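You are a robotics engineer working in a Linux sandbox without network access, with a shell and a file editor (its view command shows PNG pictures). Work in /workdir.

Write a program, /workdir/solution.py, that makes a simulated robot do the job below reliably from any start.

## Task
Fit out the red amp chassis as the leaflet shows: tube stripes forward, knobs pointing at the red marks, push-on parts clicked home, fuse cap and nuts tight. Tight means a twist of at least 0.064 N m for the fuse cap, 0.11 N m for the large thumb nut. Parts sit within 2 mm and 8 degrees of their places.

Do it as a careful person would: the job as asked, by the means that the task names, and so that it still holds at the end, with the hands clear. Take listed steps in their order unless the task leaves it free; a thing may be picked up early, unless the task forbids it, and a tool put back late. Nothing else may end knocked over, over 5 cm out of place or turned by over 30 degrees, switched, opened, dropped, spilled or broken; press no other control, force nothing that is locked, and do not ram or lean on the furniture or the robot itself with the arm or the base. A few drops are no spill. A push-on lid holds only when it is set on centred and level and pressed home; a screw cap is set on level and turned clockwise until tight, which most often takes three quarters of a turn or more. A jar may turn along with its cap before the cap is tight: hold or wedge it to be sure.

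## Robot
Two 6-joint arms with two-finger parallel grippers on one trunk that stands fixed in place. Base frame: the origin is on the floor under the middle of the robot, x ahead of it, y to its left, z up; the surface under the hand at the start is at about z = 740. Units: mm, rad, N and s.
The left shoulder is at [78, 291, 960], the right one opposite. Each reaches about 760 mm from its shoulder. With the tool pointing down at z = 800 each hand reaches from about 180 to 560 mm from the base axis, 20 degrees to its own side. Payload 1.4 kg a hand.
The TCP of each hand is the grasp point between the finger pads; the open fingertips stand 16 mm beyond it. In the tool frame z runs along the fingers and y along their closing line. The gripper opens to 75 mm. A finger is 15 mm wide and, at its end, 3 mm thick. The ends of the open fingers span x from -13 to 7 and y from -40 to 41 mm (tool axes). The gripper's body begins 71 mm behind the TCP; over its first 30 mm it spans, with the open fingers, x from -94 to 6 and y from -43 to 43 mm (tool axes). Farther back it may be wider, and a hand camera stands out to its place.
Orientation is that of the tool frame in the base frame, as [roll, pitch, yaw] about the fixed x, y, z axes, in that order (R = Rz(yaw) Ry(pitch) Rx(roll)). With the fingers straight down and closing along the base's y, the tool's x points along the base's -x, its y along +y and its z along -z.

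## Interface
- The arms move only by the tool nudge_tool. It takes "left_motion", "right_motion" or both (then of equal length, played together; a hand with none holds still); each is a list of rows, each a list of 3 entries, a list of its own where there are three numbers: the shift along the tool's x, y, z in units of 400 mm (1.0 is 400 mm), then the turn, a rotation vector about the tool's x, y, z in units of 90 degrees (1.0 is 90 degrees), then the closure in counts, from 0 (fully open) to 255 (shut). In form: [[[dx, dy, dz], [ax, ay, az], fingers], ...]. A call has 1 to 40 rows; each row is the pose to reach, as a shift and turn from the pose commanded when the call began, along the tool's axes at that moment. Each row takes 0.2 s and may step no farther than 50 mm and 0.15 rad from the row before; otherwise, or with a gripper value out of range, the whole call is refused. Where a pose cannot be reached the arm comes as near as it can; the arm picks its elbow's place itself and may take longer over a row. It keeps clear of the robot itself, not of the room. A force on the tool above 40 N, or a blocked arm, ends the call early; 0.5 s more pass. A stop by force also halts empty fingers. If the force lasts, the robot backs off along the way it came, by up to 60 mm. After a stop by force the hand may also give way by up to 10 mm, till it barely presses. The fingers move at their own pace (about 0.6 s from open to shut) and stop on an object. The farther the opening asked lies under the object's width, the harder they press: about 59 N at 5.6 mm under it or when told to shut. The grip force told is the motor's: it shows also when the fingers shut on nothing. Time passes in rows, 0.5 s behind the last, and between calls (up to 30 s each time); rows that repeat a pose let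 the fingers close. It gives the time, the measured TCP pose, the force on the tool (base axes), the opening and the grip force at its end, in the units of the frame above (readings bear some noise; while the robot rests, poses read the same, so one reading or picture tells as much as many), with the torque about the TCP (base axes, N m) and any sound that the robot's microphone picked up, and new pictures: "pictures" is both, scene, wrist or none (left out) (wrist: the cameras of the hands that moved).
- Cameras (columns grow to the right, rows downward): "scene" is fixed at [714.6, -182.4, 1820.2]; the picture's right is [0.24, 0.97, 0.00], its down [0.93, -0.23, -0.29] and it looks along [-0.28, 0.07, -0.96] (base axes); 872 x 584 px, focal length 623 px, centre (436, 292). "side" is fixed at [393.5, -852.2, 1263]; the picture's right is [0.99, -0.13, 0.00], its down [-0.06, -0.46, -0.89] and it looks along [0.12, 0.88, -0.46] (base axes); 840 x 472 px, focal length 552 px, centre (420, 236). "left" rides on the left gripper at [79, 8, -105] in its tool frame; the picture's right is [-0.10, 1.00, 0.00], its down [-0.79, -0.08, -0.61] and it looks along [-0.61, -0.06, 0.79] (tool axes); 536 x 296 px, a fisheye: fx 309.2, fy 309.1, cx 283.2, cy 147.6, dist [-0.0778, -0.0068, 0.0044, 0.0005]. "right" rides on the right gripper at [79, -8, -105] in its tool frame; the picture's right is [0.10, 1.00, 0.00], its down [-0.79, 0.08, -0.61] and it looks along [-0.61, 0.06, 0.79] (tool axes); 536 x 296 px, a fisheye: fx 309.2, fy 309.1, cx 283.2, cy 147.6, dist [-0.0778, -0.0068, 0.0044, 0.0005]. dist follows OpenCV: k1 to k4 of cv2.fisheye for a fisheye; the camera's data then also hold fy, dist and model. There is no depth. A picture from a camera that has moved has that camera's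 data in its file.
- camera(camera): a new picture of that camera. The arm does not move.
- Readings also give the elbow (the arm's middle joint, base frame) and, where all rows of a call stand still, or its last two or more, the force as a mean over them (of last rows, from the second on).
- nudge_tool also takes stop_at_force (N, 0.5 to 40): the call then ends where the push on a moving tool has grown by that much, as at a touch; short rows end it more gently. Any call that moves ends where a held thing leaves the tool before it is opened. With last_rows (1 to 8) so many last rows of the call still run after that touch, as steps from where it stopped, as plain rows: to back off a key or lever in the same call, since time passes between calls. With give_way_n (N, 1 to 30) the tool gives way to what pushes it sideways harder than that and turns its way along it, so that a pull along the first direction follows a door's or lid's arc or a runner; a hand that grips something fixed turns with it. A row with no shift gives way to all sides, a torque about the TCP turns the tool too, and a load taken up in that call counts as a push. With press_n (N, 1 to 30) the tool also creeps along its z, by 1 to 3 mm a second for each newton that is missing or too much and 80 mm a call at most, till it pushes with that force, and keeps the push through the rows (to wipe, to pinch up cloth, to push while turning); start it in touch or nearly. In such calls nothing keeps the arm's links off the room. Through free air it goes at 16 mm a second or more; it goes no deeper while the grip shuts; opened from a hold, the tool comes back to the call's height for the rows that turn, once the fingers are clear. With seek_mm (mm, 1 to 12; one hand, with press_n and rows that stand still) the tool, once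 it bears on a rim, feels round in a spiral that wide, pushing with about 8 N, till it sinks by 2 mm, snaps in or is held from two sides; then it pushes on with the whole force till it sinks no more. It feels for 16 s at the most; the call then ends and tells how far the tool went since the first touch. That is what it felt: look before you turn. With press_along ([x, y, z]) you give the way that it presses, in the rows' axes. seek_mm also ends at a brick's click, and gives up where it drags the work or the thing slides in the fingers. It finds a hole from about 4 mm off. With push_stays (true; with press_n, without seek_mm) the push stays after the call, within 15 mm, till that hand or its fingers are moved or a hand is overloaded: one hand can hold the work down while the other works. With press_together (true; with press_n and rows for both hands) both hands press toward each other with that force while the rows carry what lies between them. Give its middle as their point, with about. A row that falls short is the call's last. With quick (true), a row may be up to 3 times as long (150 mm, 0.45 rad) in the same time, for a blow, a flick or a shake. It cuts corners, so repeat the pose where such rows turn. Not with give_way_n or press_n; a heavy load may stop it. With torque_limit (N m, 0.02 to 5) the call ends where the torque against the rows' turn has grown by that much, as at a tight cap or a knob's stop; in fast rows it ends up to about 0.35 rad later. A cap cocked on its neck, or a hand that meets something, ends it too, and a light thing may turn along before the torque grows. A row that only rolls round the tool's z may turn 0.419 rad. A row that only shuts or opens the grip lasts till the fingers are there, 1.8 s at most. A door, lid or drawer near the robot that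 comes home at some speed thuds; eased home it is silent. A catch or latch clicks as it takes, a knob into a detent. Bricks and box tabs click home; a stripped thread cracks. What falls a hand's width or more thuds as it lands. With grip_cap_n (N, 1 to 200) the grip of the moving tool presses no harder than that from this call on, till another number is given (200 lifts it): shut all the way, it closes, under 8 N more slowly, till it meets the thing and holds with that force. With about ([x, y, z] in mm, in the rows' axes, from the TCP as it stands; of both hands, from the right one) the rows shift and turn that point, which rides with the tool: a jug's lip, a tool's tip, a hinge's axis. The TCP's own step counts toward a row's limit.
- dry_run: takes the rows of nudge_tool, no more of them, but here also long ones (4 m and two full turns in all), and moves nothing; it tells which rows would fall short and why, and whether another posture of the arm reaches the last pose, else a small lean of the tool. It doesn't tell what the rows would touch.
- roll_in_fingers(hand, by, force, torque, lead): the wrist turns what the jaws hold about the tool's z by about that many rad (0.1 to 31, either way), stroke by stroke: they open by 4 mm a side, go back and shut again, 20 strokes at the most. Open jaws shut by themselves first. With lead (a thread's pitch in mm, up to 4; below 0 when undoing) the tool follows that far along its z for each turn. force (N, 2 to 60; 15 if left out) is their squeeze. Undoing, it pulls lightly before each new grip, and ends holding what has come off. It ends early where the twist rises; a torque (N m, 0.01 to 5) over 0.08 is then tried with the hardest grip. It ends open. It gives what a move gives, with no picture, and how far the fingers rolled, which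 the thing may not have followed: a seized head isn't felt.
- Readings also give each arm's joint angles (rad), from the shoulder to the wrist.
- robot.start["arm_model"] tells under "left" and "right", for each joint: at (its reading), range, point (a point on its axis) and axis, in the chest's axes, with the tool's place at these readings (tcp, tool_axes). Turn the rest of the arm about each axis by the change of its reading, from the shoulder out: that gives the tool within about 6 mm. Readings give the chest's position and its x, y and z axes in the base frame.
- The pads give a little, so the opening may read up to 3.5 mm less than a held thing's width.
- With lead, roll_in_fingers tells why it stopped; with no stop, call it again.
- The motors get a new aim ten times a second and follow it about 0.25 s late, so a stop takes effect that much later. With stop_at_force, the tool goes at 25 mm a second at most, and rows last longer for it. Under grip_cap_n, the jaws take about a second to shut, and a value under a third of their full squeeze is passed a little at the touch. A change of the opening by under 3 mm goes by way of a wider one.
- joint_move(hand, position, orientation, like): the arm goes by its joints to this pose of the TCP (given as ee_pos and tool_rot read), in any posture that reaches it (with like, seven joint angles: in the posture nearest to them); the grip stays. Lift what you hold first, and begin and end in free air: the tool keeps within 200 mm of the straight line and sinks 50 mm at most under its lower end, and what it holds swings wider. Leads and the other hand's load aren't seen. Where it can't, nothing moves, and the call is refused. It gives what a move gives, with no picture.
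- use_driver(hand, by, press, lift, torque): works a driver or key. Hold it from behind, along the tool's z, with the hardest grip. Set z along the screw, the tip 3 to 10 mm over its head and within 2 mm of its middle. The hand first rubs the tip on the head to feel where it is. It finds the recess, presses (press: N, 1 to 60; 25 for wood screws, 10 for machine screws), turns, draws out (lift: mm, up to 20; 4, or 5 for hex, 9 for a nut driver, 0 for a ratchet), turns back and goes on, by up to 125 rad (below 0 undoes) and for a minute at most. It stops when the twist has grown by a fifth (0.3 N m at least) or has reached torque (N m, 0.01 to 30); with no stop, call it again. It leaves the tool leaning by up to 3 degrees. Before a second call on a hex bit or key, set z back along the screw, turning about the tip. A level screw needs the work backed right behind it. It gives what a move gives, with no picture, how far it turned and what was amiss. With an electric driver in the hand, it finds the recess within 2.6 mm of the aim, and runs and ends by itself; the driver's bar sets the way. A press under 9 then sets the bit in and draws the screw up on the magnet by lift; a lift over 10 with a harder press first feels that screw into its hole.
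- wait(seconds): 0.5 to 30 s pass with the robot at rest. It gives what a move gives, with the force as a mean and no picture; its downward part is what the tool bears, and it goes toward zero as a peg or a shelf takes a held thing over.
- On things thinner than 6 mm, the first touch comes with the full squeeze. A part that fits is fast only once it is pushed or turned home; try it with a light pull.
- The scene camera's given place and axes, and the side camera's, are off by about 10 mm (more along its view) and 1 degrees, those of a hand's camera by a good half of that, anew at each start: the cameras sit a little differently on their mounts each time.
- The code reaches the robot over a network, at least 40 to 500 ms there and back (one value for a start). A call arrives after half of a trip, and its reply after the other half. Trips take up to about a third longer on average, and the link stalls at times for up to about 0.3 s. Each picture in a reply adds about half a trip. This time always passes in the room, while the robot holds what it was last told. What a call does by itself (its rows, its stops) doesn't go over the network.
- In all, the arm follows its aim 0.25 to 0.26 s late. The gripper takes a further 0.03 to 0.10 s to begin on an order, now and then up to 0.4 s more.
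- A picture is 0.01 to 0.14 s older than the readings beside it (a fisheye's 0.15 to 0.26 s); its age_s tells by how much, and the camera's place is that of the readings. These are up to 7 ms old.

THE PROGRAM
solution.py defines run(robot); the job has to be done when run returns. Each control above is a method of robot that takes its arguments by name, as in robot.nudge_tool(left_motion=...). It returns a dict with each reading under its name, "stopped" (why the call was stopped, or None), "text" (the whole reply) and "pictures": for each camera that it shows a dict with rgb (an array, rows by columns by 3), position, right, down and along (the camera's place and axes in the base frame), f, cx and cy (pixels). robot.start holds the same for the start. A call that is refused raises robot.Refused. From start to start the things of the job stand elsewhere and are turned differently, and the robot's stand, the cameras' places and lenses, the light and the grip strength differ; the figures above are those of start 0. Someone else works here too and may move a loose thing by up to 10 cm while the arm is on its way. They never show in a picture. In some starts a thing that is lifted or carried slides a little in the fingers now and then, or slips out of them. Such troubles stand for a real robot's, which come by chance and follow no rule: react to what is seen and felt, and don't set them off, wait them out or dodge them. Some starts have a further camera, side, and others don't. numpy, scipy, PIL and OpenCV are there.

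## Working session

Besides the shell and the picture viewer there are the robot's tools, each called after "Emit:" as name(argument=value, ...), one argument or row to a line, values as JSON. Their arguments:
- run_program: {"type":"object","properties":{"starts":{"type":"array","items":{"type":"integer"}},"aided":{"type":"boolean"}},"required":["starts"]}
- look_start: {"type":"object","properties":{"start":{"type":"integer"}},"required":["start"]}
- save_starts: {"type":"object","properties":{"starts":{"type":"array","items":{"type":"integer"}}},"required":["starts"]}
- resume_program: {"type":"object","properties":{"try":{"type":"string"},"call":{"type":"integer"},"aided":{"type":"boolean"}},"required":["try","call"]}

Start 0 reads:
time_s: 0.0
left_ee_pos: [290.5, 163.9, 999.0]
left_tool_rot: [-3.134, 0.002, 3.14]
left_ft_force: [-0.7, 0.5, 0.3]
left_wrist_torque: [0.0, -0.04, -0.04]
left_opening: 74.9
left_finger_force: 0.0
left_joint angles: [0.457, 0.129, 0.0, 1.613, 1.396, 1.566, 0.456]
left_elbow: [108.0, 275.6, 1223.6]
right_ee_pos: [306.1, -131.3, 998.7]
right_tool_rot: [3.138, 0.0, -3.138]
right_ft_force: [0.3, -1.0, -0.3]
right_wrist_torque: [-0.02, 0.05, 0.03]
right_opening: 75.0
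right_finger_force: 0.1
right_joint angles: [0.524, 0.244, 0.0, 1.475, 1.419, 1.567, 0.522]
right_elbow: [132.6, -255.3, 1218.9]
chest position: [0.1, -0.1, 960.1]
chest axes: [[1.0, 0.0004, 0.0], [-0.0004, 1.0, 0.0], [0.0, 0.0, 1.0]]
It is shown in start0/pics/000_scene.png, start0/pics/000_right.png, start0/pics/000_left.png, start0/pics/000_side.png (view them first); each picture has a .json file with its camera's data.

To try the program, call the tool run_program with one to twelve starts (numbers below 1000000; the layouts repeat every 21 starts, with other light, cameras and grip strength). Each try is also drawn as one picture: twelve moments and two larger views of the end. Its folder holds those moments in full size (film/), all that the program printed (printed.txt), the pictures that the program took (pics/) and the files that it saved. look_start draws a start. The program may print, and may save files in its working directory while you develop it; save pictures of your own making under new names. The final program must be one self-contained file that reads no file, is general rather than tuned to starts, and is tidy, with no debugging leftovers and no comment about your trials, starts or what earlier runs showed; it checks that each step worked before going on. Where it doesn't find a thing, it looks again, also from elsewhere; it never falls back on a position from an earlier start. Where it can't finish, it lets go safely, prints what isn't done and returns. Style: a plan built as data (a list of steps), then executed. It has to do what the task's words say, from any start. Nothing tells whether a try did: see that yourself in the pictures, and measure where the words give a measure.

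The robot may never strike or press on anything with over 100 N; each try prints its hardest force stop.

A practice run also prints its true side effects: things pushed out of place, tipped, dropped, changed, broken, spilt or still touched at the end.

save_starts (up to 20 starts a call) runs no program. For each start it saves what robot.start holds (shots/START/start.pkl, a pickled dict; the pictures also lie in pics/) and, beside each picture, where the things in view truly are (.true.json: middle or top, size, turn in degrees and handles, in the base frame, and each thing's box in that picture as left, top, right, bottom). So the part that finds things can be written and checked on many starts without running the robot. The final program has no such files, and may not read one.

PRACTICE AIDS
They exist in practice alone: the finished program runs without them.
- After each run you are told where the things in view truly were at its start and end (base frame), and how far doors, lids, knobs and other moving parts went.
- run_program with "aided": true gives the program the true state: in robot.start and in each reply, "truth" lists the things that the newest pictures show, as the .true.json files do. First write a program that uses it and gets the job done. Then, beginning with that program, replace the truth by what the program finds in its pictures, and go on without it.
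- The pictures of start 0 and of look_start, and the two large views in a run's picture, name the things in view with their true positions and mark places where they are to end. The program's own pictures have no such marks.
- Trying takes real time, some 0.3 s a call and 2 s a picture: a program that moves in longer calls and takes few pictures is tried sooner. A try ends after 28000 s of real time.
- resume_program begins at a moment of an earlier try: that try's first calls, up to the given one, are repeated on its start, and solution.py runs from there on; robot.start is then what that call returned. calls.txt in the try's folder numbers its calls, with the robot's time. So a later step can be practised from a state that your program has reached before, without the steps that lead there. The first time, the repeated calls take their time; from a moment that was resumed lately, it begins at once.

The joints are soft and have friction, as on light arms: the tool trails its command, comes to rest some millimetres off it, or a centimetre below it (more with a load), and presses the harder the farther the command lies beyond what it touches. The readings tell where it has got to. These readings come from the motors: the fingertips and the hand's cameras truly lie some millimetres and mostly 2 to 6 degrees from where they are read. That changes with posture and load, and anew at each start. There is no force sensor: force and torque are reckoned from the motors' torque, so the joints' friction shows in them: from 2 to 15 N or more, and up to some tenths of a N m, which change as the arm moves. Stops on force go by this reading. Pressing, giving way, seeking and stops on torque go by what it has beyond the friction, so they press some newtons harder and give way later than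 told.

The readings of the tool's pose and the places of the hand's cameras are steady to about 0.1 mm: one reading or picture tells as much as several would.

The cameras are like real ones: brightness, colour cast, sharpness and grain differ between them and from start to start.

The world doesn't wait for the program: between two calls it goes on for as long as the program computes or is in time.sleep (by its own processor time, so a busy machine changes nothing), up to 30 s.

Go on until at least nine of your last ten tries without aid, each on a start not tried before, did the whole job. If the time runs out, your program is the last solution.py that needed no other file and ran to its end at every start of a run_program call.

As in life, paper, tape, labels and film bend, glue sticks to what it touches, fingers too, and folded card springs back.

```bash
cd /workdir; ls -laR . | head -50; nproc; free -g; python3 -c "import cv2, numpy, scipy; print(cv2.__version__, numpy.__version__, scipy.__version__)"; pip list 2>/dev/null
```

```text
.:
total 16
drwxr-xr-x  4 agent agent 4096 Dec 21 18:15 .
drwxr-xr-x 22 root  root  4096 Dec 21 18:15 ..
drwxr-xr-x  2 agent agent 4096 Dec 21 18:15 pics
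drwxr-xr-x  3 agent agent 4096 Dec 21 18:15 start0

./pics:
total 8
drwxr-xr-x 2 agent agent 4096 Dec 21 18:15 .
drwxr-xr-x 4 agent agent 4096 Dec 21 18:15 ..

./start0:
total 12
drwxr-xr-x 3 agent agent 4096 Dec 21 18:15 .
drwxr-xr-x 4 agent agent 4096 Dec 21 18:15 ..
drwxr-xr-x 2 agent agent 4096 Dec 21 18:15 pics

./start0/pics:
total 1756
drwxr-xr-x 2 agent agent   4096 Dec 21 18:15 .
drwxr-xr-x 3 agent agent   4096 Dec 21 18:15 ..
-rw-r--r-- 1 agent agent    273 Jan  1  1970 000_left.json
-rw-r--r-- 1 agent agent 226140 Jan  1  1970 000_left.png
-rw-r--r-- 1 agent agent    273 Jan  1  1970 000_right.json
-rw-r--r-- 1 agent agent 231770 Jan  1  1970 000_right.png
-rw-r--r-- 1 agent agent    195 Jan  1  1970 000_scene.json
-rw-r--r-- 1 agent agent 741474 Jan  1  1970 000_scene.png
-rw-r--r-- 1 agent agent    196 Jan  1  1970 000_side.json
-rw-r--r-- 1 agent agent 562393 Jan  1  1970 000_side.png
2
               total        used        free      shared  buff/cache   available
Mem:               3           0           3           0           0           3
Swap:              0           0           0
4.12.0 2.3.5 1.16.1
```

View /workdir/start0/pics/000_scene.png

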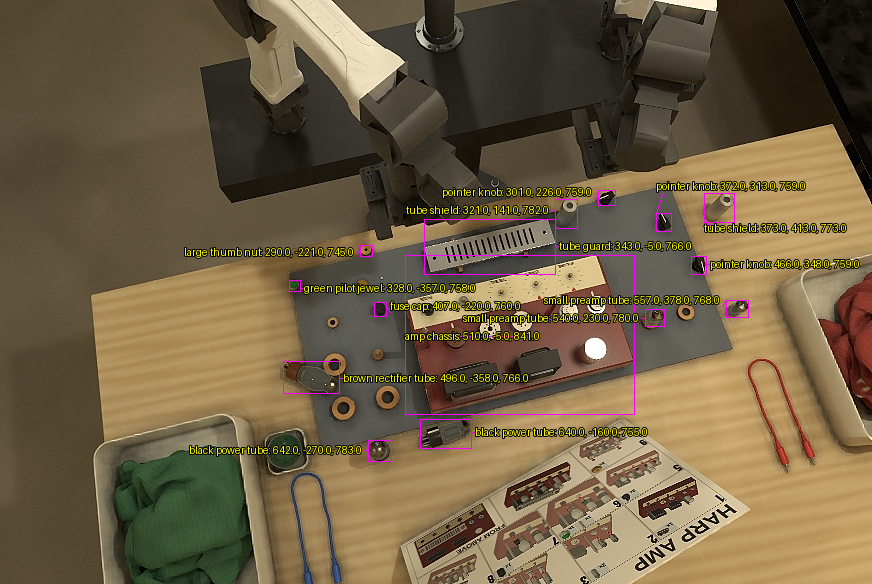

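View /workdir/start0/pics/000_right.png

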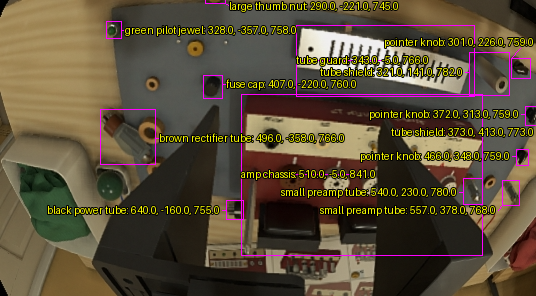

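View /workdir/start0/pics/000_left.png

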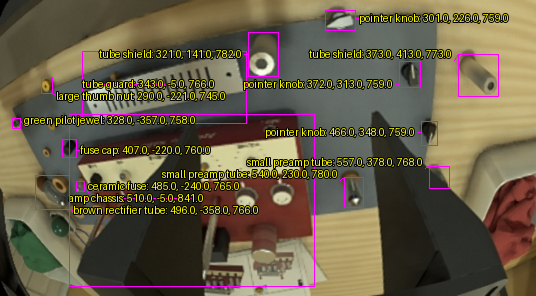

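View /workdir/start0/pics/000_side.png

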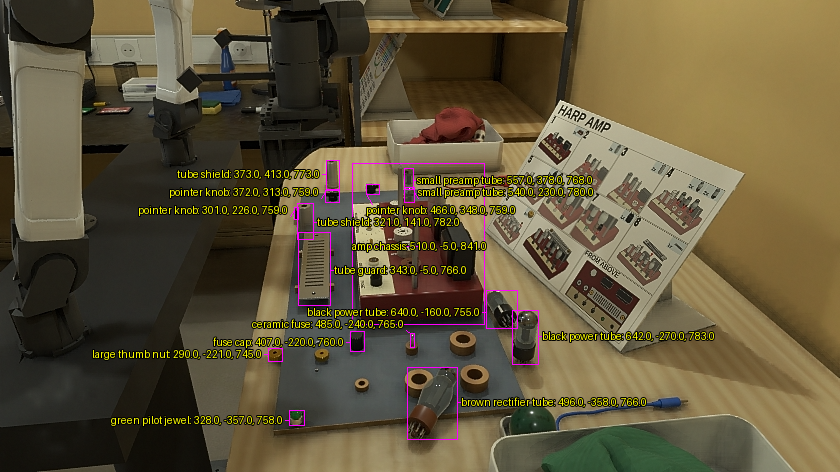

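Emit:
save_starts(
  starts=[0,1,2,3,4,5,6,7,8,9,10,11,12,13,14,15,16,17,18,19],
)

```text
shots/0: start.pkl, pics/000_scene.true.json, pics/000_right.true.json, pics/000_left.true.json, pics/000_side.true.json
shots/1: start.pkl, pics/000_scene.true.json, pics/000_right.true.json, pics/000_left.true.json, pics/000_side.true.json
shots/2: start.pkl, pics/000_scene.true.json, pics/000_right.true.json, pics/000_left.true.json, pics/000_side.true.json
shots/3: start.pkl, pics/000_scene.true.json, pics/000_right.true.json, pics/000_left.true.json, pics/000_side.true.json
shots/4: start.pkl, pics/000_scene.true.json, pics/000_right.true.json, pics/000_left.true.json, pics/000_side.true.json
shots/5: start.pkl, pics/000_scene.true.json, pics/000_right.true.json, pics/000_left.true.json, pics/000_side.true.json
shots/6: start.pkl, pics/000_scene.true.json, pics/000_right.true.json, pics/000_left.true.json, pics/000_side.true.json
shots/7: start.pkl, pics/000_scene.true.json, pics/000_right.true.json, pics/000_left.true.json, pics/000_side.true.json
shots/8: start.pkl, pics/000_scene.true.json, pics/000_right.true.json, pics/000_left.true.json, pics/000_side.true.json
shots/9: start.pkl, pics/000_scene.true.json, pics/000_right.true.json, pics/000_left.true.json, pics/000_side.true.json
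shots/10: start.pkl, pics/000_scene.true.json, pics/000_right.true.json, pics/000_left.true.json, pics/000_side.true.json
shots/11: start.pkl, pics/000_scene.true.json, pics/000_right.true.json, pics/000_left.true.json, pics/000_side.true.json
shots/12: start.pkl, pics/000_scene.true.json, pics/000_right.true.json, pics/000_left.true.json, pics/000_side.true.json
shots/13: start.pkl, pics/000_scene.true.json, pics/000_right.true.json, pics/000_left.true.json, pics/000_side.true.json
shots/14: start.pkl, pics/000_scene.true.json, pics/000_right.true.json, pics/000_left.true.json, pics/000_side.true.json
shots/15: start.pkl, pics/000_scene.true.json, pics/000_right.true.json, pics/000_left.true.json, pics/000_side.true.json
shots/16: start.pkl, pics/000_scene.true.json, pics/000_right.true.json, pics/000_left.true.json, pics/000_side.true.json
shots/17: start.pkl, pics/000_scene.true.json, pics/000_right.true.json, pics/000_left.true.json, pics/000_side.true.json
shots/18: start.pkl, pics/000_scene.true.json, pics/000_right.true.json, pics/000_left.true.json, pics/000_side.true.json
shots/19: start.pkl, pics/000_scene.true.json, pics/000_right.true.json, pics/000_left.true.json, pics/000_side.true.json
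```

```bash
cd /workdir; cat start0/pics/*.json; ls -R shots | head -40; python3 -m pip list 2>/dev/null | head -40; python3 --version; which gcc g++ cc
```

```text
{"position": [211.0, 172.5, 1104.1], "right": [0.098, 0.9952, -0.0062], "down": [0.7862, -0.0736, 0.6135], "along": [0.6101, -0.065, -0.7896], "f": 309.2, "cx": 283.2, "cy": 147.6, "fy": 309.1, "dist": [-0.0778, -0.0068, 0.0044, 0.0005], "model": "fisheye", "age_s": 0.195}{"position": [227.2, -139.9, 1103.5], "right": [-0.1017, 0.9948, 0.0049], "down": [0.787, 0.0774, 0.6122], "along": [0.6085, 0.0661, -0.7908], "f": 309.2, "cx": 283.2, "cy": 147.6, "fy": 309.1, "dist": [-0.0778, -0.0068, 0.0044, 0.0005], "model": "fisheye", "age_s": 0.224}{"position": [714.6, -182.4, 1820.2], "right": [0.2449, 0.9696, 0.0], "down": [0.9285, -0.2345, -0.288], "along": [-0.2793, 0.0705, -0.9576], "f": 623.2, "cx": 436.0, "cy": 292.0, "age_s": 0.045}{"position": [393.5, -852.2, 1263.0], "right": [0.9911, -0.1335, 0.0], "down": [-0.0616, -0.4576, -0.887], "along": [0.1184, 0.8791, -0.4618], "f": 552.5, "cx": 420.0, "cy": 236.0, "age_s": 0.041}shots:
0
1
10
11
12
13
14
15
16
17
18
19
2
3
4
5
6
7
8
9

shots/0:
pics
start.pkl

shots/0/pics:
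000_left.json
000_left.png
000_left.true.json
000_right.json
000_right.png
000_right.true.json
000_scene.json
000_scene.png
000_scene.true.json
000_side.json
000_side.png
000_side.true.json

Python 3.13.15which: no gcc in (/usr/local/sbin:/usr/local/bin:/usr/sbin:/usr/bin:/sbin:/bin)
which: no g++ in (/usr/local/sbin:/usr/local/bin:/usr/sbin:/usr/bin:/sbin:/bin)
which: no cc in (/usr/local/sbin:/usr/local/bin:/usr/sbin:/usr/bin:/sbin:/bin)
```

```bash
cd /workdir; python3 -c "
import json,pickle,pprint
for c in ['scene','side','left']:
    d=json.load(open(f'shots/0/pics/000_{c}.true.json'))
    print(c,type(d))
    for t in (d if isinstance(d,list) else d.items()): print(t)
s=pickle.load(open('shots/0/start.pkl','rb'))
for k,v in s.items():
    if k=='pictures':
        for c,p in v.items(): print(c,{a:(b if a!='rgb' else b.shape) for a,b in p.items()})
    else: print(k,repr(v))
"
```

```text
scene <class 'dict'>
('time_s', 0.0)
('things', [{'name': 'amp chassis', 'centre': [510.0, -5.0, 841.0], 'size': [340.0, 190.0, 184.0], 'yaw': -90.0, 'tilt': 0, 'foot_top_z': [749.0, 933.0], 'box': [405, 255, 634, 414]}, {'name': 'ceramic fuse', 'centre': [485.0, -240.0, 765.0], 'size': [6.0, 6.0, 32.0], 'yaw': -90.0, 'tilt': 0, 'foot_top_z': [749.0, 781.0]}, {'name': 'tube guard', 'centre': [343.0, -5.0, 766.0], 'size': [228.0, 48.0, 11.0], 'yaw': -90.0, 'tilt': 0, 'foot_top_z': [761.0, 772.0], 'box': [424, 219, 555, 274]}, {'name': 'small preamp tube', 'centre': [540.0, 230.0, 780.0], 'size': [21.0, 21.0, 56.0], 'yaw': -90.0, 'tilt': 0, 'foot_top_z': [752.0, 808.0], 'box': [645, 309, 664, 326]}, {'name': 'tube shield', 'centre': [373.0, 413.0, 773.0], 'size': [27.0, 27.0, 66.0], 'yaw': -136.0, 'tilt': 0, 'foot_top_z': [740.0, 806.0], 'box': [704, 193, 734, 222]}, {'name': 'small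 preamp tube', 'centre': [557.0, 378.0, 768.0], 'size': [21.0, 21.0, 56.0], 'yaw': 174.0, 'tilt': 0, 'foot_top_z': [740.0, 796.0], 'box': [726, 300, 748, 317]}, {'name': 'tube shield', 'centre': [321.0, 141.0, 782.0], 'size': [27.0, 27.0, 66.0], 'yaw': -153.0, 'tilt': 0, 'foot_top_z': [749.0, 815.0], 'box': [555, 199, 577, 228]}, {'name': 'black power tube', 'centre': [640.0, -160.0, 755.0], 'size': [32.0, 32.0, 85.0], 'yaw': 5.0, 'tilt': 92, 'foot_top_z': [731.0, 779.0], 'box': [420, 419, 471, 448]}, {'name': 'black power tube', 'centre': [642.0, -270.0, 783.0], 'size': [32.0, 32.0, 85.0], 'yaw': -94.0, 'tilt': 0, 'foot_top_z': [740.0, 826.0], 'box': [368, 440, 391, 461]}, {'name': 'brown rectifier tube', 'centre': [496.0, -358.0, 766.0], 'size': [39.0, 37.0, 105.0], 'yaw': 144.0, 'tilt': 78, 'foot_top_z': [737.0, 794.0], 'box': [283, 361, 339, 393]}, {'name': 'pointer knob', 'centre': [301.0, 226.0, 759.0], 'size': [21.0, 30.0, 20.0], 'yaw': -169.0, 'tilt': 0, 'foot_top_z': [749.0, 769.0], 'box': [598, 190, 615, 205]}, {'name': 'pointer knob', 'centre': [372.0, 313.0, 759.0], 'size': [21.0, 30.0, 20.0], 'yaw': 98.0, 'tilt': 0, 'foot_top_z': [749.0, 769.0], 'box': [656, 213, 671, 231]}, {'name': 'pointer knob', 'centre': [466.0, 348.0, 759.0], 'size': [21.0, 30.0, 20.0], 'yaw': -97.0, 'tilt': 0, 'foot_top_z': [749.0, 769.0], 'box': [691, 256, 706, 274]}, {'name': 'green pilot jewel', 'centre': [328.0, -357.0, 758.0], 'size': [17.0, 17.0, 19.0], 'yaw': 44.0, 'tilt': 0, 'foot_top_z': [749.0, 768.0], 'box': [289, 280, 300, 291]}, {'name': 'fuse cap', 'centre': [407.0, -220.0, 760.0], 'size': [19.0, 18.0, 23.0], 'yaw': 52.0, 'tilt': 0, 'foot_top_z': [749.0, 772.0], 'box': [374, 302, 386, 316]}, {'name': 'large thumb nut', 'centre': [290.0, -221.0, 745.0], 'size': [20.0, 20.0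, 11.0], 'yaw': 106.0, 'tilt': 0, 'foot_top_z': [740.0, 751.0], 'box': [360, 245, 372, 256]}])
side <class 'dict'>
('time_s', 0.0)
('things', [{'name': 'amp chassis', 'centre': [510.0, -5.0, 841.0], 'size': [340.0, 190.0, 184.0], 'yaw': -90.0, 'tilt': 0, 'foot_top_z': [749.0, 933.0], 'box': [352, 163, 484, 324]}, {'name': 'ceramic fuse', 'centre': [485.0, -240.0, 765.0], 'size': [6.0, 6.0, 32.0], 'yaw': -90.0, 'tilt': 0, 'foot_top_z': [749.0, 781.0], 'box': [410, 333, 414, 347]}, {'name': 'tube guard', 'centre': [343.0, -5.0, 766.0], 'size': [228.0, 48.0, 11.0], 'yaw': -90.0, 'tilt': 0, 'foot_top_z': [761.0, 772.0], 'box': [298, 232, 330, 305]}, {'name': 'small preamp tube', 'centre': [540.0, 230.0, 780.0], 'size': [21.0, 21.0, 56.0], 'yaw': -90.0, 'tilt': 0, 'foot_top_z': [752.0, 808.0], 'box': [404, 187, 414, 202]}, {'name': 'tube shield', 'centre': [373.0, 413.0, 773.0], 'size': [27.0, 27.0, 66.0], 'yaw': -136.0, 'tilt': 0, 'foot_top_z': [740.0, 806.0], 'box': [326, 160, 339, 189]}, {'name': 'small preamp tube', 'centre': [557.0, 378.0, 768.0], 'size': [21.0, 21.0, 56.0], 'yaw': 174.0, 'tilt': 0, 'foot_top_z': [740.0, 796.0], 'box': [404, 168, 413, 189]}, {'name': 'tube shield', 'centre': [321.0, 141.0, 782.0], 'size': [27.0, 27.0, 66.0], 'yaw': -153.0, 'tilt': 0, 'foot_top_z': [749.0, 815.0], 'box': [297, 203, 313, 239]}, {'name': 'black power tube', 'centre': [640.0, -160.0, 755.0], 'size': [32.0, 32.0, 85.0], 'yaw': 5.0, 'tilt': 92, 'foot_top_z': [731.0, 779.0], 'box': [486, 290, 517, 328]}, {'name': 'black power tube', 'centre': [642.0, -270.0, 783.0], 'size': [32.0, 32.0, 85.0], 'yaw': -94.0, 'tilt': 0, 'foot_top_z': [740.0, 826.0], 'box': [512, 310, 538, 364]}, {'name': 'brown rectifier tube', 'centre': [496.0, -358.0, 766.0], 'size': [39.0, 37.0, 105.0], 'yaw':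 144.0, 'tilt': 78, 'foot_top_z': [737.0, 794.0], 'box': [407, 367, 457, 439]}, {'name': 'pointer knob', 'centre': [301.0, 226.0, 759.0], 'size': [21.0, 30.0, 20.0], 'yaw': -169.0, 'tilt': 0, 'foot_top_z': [749.0, 769.0], 'box': [294, 207, 298, 219]}, {'name': 'pointer knob', 'centre': [372.0, 313.0, 759.0], 'size': [21.0, 30.0, 20.0], 'yaw': 98.0, 'tilt': 0, 'foot_top_z': [749.0, 769.0], 'box': [325, 190, 339, 202]}, {'name': 'pointer knob', 'centre': [466.0, 348.0, 759.0], 'size': [21.0, 30.0, 20.0], 'yaw': -97.0, 'tilt': 0, 'foot_top_z': [749.0, 769.0], 'box': [366, 184, 379, 194]}, {'name': 'green pilot jewel', 'centre': [328.0, -357.0, 758.0], 'size': [17.0, 17.0, 19.0], 'yaw': 44.0, 'tilt': 0, 'foot_top_z': [749.0, 768.0], 'box': [289, 410, 304, 425]}, {'name': 'fuse cap', 'centre': [407.0, -220.0, 760.0], 'size': [19.0, 18.0, 23.0], 'yaw': 52.0, 'tilt': 0, 'foot_top_z': [749.0, 772.0], 'box': [350, 331, 364, 351]}, {'name': 'large thumb nut', 'centre': [290.0, -221.0, 745.0], 'size': [20.0, 20.0, 11.0], 'yaw': 106.0, 'tilt': 0, 'foot_top_z': [740.0, 751.0], 'box': [268, 348, 282, 361]}])
left <class 'dict'>
('time_s', 0.0)
('things', [{'name': 'amp chassis', 'centre': [510.0, -5.0, 841.0], 'size': [340.0, 190.0, 184.0], 'yaw': -90.0, 'tilt': 0, 'foot_top_z': [749.0, 933.0], 'box': [69, 114, 314, 286]}, {'name': 'ceramic fuse', 'centre': [485.0, -240.0, 765.0], 'size': [6.0, 6.0, 32.0], 'yaw': -90.0, 'tilt': 0, 'foot_top_z': [749.0, 781.0], 'box': [76, 181, 84, 191]}, {'name': 'tube guard', 'centre': [343.0, -5.0, 766.0], 'size': [228.0, 48.0, 11.0], 'yaw': -90.0, 'tilt': 0, 'foot_top_z': [761.0, 772.0], 'box': [82, 51, 246, 123]}, {'name': 'small preamp tube', 'centre': [540.0, 230.0, 780.0], 'size': [21.0, 21.0, 56.0], 'yaw': -90.0, 'tilt': 0, 'foot_top_z': [752.0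, 808.0], 'box': [344, 177, 363, 207]}, {'name': 'tube shield', 'centre': [373.0, 413.0, 773.0], 'size': [27.0, 27.0, 66.0], 'yaw': -136.0, 'tilt': 0, 'foot_top_z': [740.0, 806.0], 'box': [458, 54, 498, 96]}, {'name': 'small preamp tube', 'centre': [557.0, 378.0, 768.0], 'size': [21.0, 21.0, 56.0], 'yaw': 174.0, 'tilt': 0, 'foot_top_z': [740.0, 796.0], 'box': [429, 166, 449, 188]}, {'name': 'tube shield', 'centre': [321.0, 141.0, 782.0], 'size': [27.0, 27.0, 66.0], 'yaw': -153.0, 'tilt': 0, 'foot_top_z': [749.0, 815.0], 'box': [248, 32, 278, 76]}, {'name': 'black power tube', 'centre': [640.0, -160.0, 755.0], 'size': [32.0, 32.0, 85.0], 'yaw': 5.0, 'tilt': 92, 'foot_top_z': [731.0, 779.0]}, {'name': 'black power tube', 'centre': [642.0, -270.0, 783.0], 'size': [32.0, 32.0, 85.0], 'yaw': -94.0, 'tilt': 0, 'foot_top_z': [740.0, 826.0]}, {'name': 'brown rectifier tube', 'centre': [496.0, -358.0, 766.0], 'size': [39.0, 37.0, 105.0], 'yaw': 144.0, 'tilt': 78, 'foot_top_z': [737.0, 794.0], 'box': [35, 175, 69, 209]}, {'name': 'pointer knob', 'centre': [301.0, 226.0, 759.0], 'size': [21.0, 30.0, 20.0], 'yaw': -169.0, 'tilt': 0, 'foot_top_z': [749.0, 769.0], 'box': [325, 10, 355, 30]}, {'name': 'pointer knob', 'centre': [372.0, 313.0, 759.0], 'size': [21.0, 30.0, 20.0], 'yaw': 98.0, 'tilt': 0, 'foot_top_z': [749.0, 769.0], 'box': [399, 61, 420, 87]}, {'name': 'pointer knob', 'centre': [466.0, 348.0, 759.0], 'size': [21.0, 30.0, 20.0], 'yaw': -97.0, 'tilt': 0, 'foot_top_z': [749.0, 769.0], 'box': [421, 121, 437, 145]}, {'name': 'green pilot jewel', 'centre': [328.0, -357.0, 758.0], 'size': [17.0, 17.0, 19.0], 'yaw': 44.0, 'tilt': 0, 'foot_top_z': [749.0, 768.0], 'box': [12, 118, 20, 128]}, {'name': 'fuse cap', 'centre': [407.0, -220.0, 760.0], 'size': [19.0, 18.0, 23.0], 'yaw': 52.0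, 'tilt': 0, 'foot_top_z': [749.0, 772.0], 'box': [62, 139, 76, 157]}, {'name': 'large thumb nut', 'centre': [290.0, -221.0, 745.0], 'size': [20.0, 20.0, 11.0], 'yaw': 106.0, 'tilt': 0, 'foot_top_z': [740.0, 751.0], 'box': [41, 77, 52, 93]}])
stopped None
text 'time_s: 0.0\nleft_ee_pos: [290.5, 163.9, 999.0]\nleft_tool_rot: [-3.134, 0.002, 3.14]\nleft_ft_force: [-0.7, 0.5, 0.3]\nleft_wrist_torque: [0.0, -0.04, -0.04]\nleft_opening: 74.9\nleft_finger_force: 0.0\nleft_joint angles: [0.457, 0.129, 0.0, 1.613, 1.396, 1.566, 0.456]\nleft_elbow: [108.0, 275.6, 1223.6]\nright_ee_pos: [306.1, -131.3, 998.7]\nright_tool_rot: [3.138, 0.0, -3.138]\nright_ft_force: [0.3, -1.0, -0.3]\nright_wrist_torque: [-0.02, 0.05, 0.03]\nright_opening: 75.0\nright_finger_force: 0.1\nright_joint angles: [0.524, 0.244, 0.0, 1.475, 1.419, 1.567, 0.522]\nright_elbow: [132.6, -255.3, 1218.9]\nchest position: [0.1, -0.1, 960.1]\nchest axes: [[1.0, 0.0004, 0.0], [-0.0004, 1.0, 0.0], [0.0, 0.0, 1.0]]'
time_s 0.0
left_ee_pos [290.5, 163.9, 999.0]
left_tool_rot [-3.134, 0.002, 3.14]
left_ft_force [-0.7, 0.5, 0.3]
left_wrist_torque [0.0, -0.04, -0.04]
left_opening 74.9
left_finger_force 0.0
left_joint angles [0.457, 0.129, 0.0, 1.613, 1.396, 1.566, 0.456]
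left_elbow [108.0, 275.6, 1223.6]
right_ee_pos [306.1, -131.3, 998.7]
right_tool_rot [3.138, 0.0, -3.138]
right_ft_force [0.3, -1.0, -0.3]
right_wrist_torque [-0.02, 0.05, 0.03]
right_opening 75.0
right_finger_force 0.1
right_joint angles [0.524, 0.244, 0.0, 1.475, 1.419, 1.567, 0.522]
right_elbow [132.6, -255.3, 1218.9]
chest position [0.1, -0.1, 960.1]
chest axes [[1.0, 0.0004, 0.0], [-0.0004, 1.0, 0.0], [0.0, 0.0, 1.0]]
scene {'position': array([ 714.6, -182.4, 1820.2]), 'right': array([0.2449, 0.9696, 0.    ]), 'down': array([ 0.9285, -0.2345, -0.288 ]), 'along': array([-0.2793,  0.0705, -0.9576]), 'f': 623.2, 'cx': 436.0, 'cy': 292.0, 'age_s': 0.045, 'rgb': (584, 872, 3)}
right {'position': array([ 227.2, -139.9, 1103.5]), 'right': array([-0.1017,  0.9948,  0.0049]), 'down': array([0.787 , 0.0774, 0.6122]), 'along': array([ 0.6085,  0.0661, -0.7908]), 'f': 309.2, 'cx': 283.2, 'cy': 147.6, 'fy': 309.1, 'dist': array([-0.0778, -0.0068,  0.0044,  0.0005]), 'model': 'fisheye', 'age_s': 0.224, 'rgb': (296, 536, 3)}
left {'position': array([ 211. ,  172.5, 1104.1]), 'right': array([ 0.098 ,  0.9952, -0.0062]), 'down': array([ 0.7862, -0.0736,  0.6135]), 'along': array([ 0.6101, -0.065 , -0.7896]), 'f': 309.2, 'cx': 283.2, 'cy': 147.6, 'fy': 309.1, 'dist': array([-0.0778, -0.0068,  0.0044,  0.0005]), 'model': 'fisheye', 'age_s': 0.195, 'rgb': (296, 536, 3)}
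side {'position': array([ 393.5, -852.2, 1263. ]), 'right': array([ 0.9911, -0.1335,  0.    ]), 'down': array([-0.0616, -0.4576, -0.887 ]), 'along': array([ 0.1184,  0.8791, -0.4618]), 'f': 552.5, 'cx': 420.0, 'cy': 236.0, 'age_s': 0.041, 'rgb': (472, 840, 3)}
arm_model {'left': {'at': [0.45797, 0.12846, 0.0, 1.61321, 1.39591, 1.56539, 0.45605], 'range': [[-2.58309, 3.01942], [-1.53589, 2.05949], [0.0, 0.0], [0.03491, 3.05433], [-1.53589, 1.53589], [0.03491, 3.10669], [-2.05949, 2.05949]], 'point': [[60.0, 300.0, -40.9], [77.9, 291.1, 0.0], [77.9, 291.1, 0.0], [108.3, 276.2, 261.8], [334.0, 164.9, 279.3], [369.7, 147.4, 205.5], [334.3, 164.6, 170.0]], 'axis': [[0.0, 0.0, -1.0], [0.4421, 0.897, 0.0], [0.0, 0.0, 0.0], [0.4421, 0.897, 0.0], [0.4421, 0.897, 0.0], [0.897, -0.4421, 0.004], [-0.0012, 0.0067, 1.0]], 'slides': [False, False, False, False, False, False, False], 'tcp': [290.4, 163.8, 38.9], 'tool_axes': [[-1.0, 0.0018, -0.0012], [0.0018, 1.0, -0.0067], [0.0012, -0.0067, -1.0]]}, 'right': {'at': [0.52447, 0.24487, 0.0, 1.47515, 1.41983, 1.56678, 0.5215], 'range': [[-2.58309, 3.01942], [-1.53589, 2.05949], [0.0, 0.0], [0.03491, 3.05433], [-1.53589, 1.53589], [0.03491, 3.10669], [-2.05949, 2.05949]], 'point': [[60.0, -300.0, -40.9], [77.3, -290.0, 0.0], [77.3, -290.0, 0.0], [132.7, -257.9, 256.1], [350.1, -132.1, 279.0], [384.4, -112.3, 205.1], [350.2, -131.9, 169.7]], 'axis': [[0.0, 0.0, 1.0], [-0.5007, 0.8656, 0.0], [0.0, 0.0, 0.0], [-0.5007, 0.8656, 0.0], [-0.5007, 0.8656, 0.0], [-0.8656, -0.5007, -0.0017], [-0.0005, 0.0043, -1.0]], 'slides': [False, False, False, False, False, False, False], 'tcp': [306.2, -131.5, 38.7], 'tool_axes': [[-1.0, -0.0029, 0.0005], [-0.0029, 1.0, 0.0043], [-0.0005, 0.0043, -1.0]]}}
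```

Emit:
save_starts(
  starts=[20,21,22,23,24,25,26,27,28,29,30,31,32,33,34,35,36,37,38,39],
)

```text
shots/20: start.pkl, pics/000_scene.true.json, pics/000_right.true.json, pics/000_left.true.json, pics/000_side.true.json
shots/21: start.pkl, pics/000_scene.true.json, pics/000_right.true.json, pics/000_left.true.json, pics/000_side.true.json
shots/22: start.pkl, pics/000_scene.true.json, pics/000_right.true.json, pics/000_left.true.json, pics/000_side.true.json
shots/23: start.pkl, pics/000_scene.true.json, pics/000_right.true.json, pics/000_left.true.json, pics/000_side.true.json
shots/24: start.pkl, pics/000_scene.true.json, pics/000_right.true.json, pics/000_left.true.json, pics/000_side.true.json
shots/25: start.pkl, pics/000_scene.true.json, pics/000_right.true.json, pics/000_left.true.json, pics/000_side.true.json
shots/26: start.pkl, pics/000_scene.true.json, pics/000_right.true.json, pics/000_left.true.json, pics/000_side.true.json
shots/27: start.pkl, pics/000_scene.true.json, pics/000_right.true.json, pics/000_left.true.json, pics/000_side.true.json
shots/28: start.pkl, pics/000_scene.true.json, pics/000_right.true.json, pics/000_left.true.json, pics/000_side.true.json
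shots/29: start.pkl, pics/000_scene.true.json, pics/000_right.true.json, pics/000_left.true.json, pics/000_side.true.json
shots/30: start.pkl, pics/000_scene.true.json, pics/000_right.true.json, pics/000_left.true.json, pics/000_side.true.json
shots/31: start.pkl, pics/000_scene.true.json, pics/000_right.true.json, pics/000_left.true.json, pics/000_side.true.json
shots/32: start.pkl, pics/000_scene.true.json, pics/000_right.true.json, pics/000_left.true.json, pics/000_side.true.json
shots/33: start.pkl, pics/000_scene.true.json, pics/000_right.true.json, pics/000_left.true.json, pics/000_side.true.json
shots/34: start.pkl, pics/000_scene.true.json, pics/000_right.true.json, pics/000_left.true.json, pics/000_side.true.json
shots/35: start.pkl, pics/000_scene.true.json, pics/000_right.true.json, pics/000_left.true.json, pics/000_side.true.json
shots/36: start.pkl, pics/000_scene.true.json, pics/000_right.true.json, pics/000_left.true.json, pics/000_side.true.json
shots/37: start.pkl, pics/000_scene.true.json, pics/000_right.true.json, pics/000_left.true.json, pics/000_side.true.json
shots/38: start.pkl, pics/000_scene.true.json, pics/000_right.true.json, pics/000_left.true.json, pics/000_side.true.json
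shots/39: start.pkl, pics/000_scene.true.json, pics/000_right.true.json, pics/000_left.true.json, pics/000_side.true.json
```

```bash
cd /workdir; mkdir -p v tools; cat > tools/crop.py <<'E'
import sys,cv2
# crop.py in out x0 y0 x1 y1 scale
a=sys.argv
im=cv2.imread(a[1]); x0,y0,x1,y1=map(int,a[3:7]); s=float(a[7])
cv2.imwrite(a[2],cv2.resize(im[y0:y1,x0:x1],None,fx=s,fy=s,interpolation=cv2.INTER_CUBIC))
E
python3 tools/crop.py shots/0/pics/000_scene.png v/a.png 270 170 770 480 3
python3 tools/crop.py shots/0/pics/000_side.png v/b.png 470 90 760 370 4
python3 tools/crop.py shots/0/pics/000_side.png v/c.png 260 150 560 450 4
```

```text
(no output)
```

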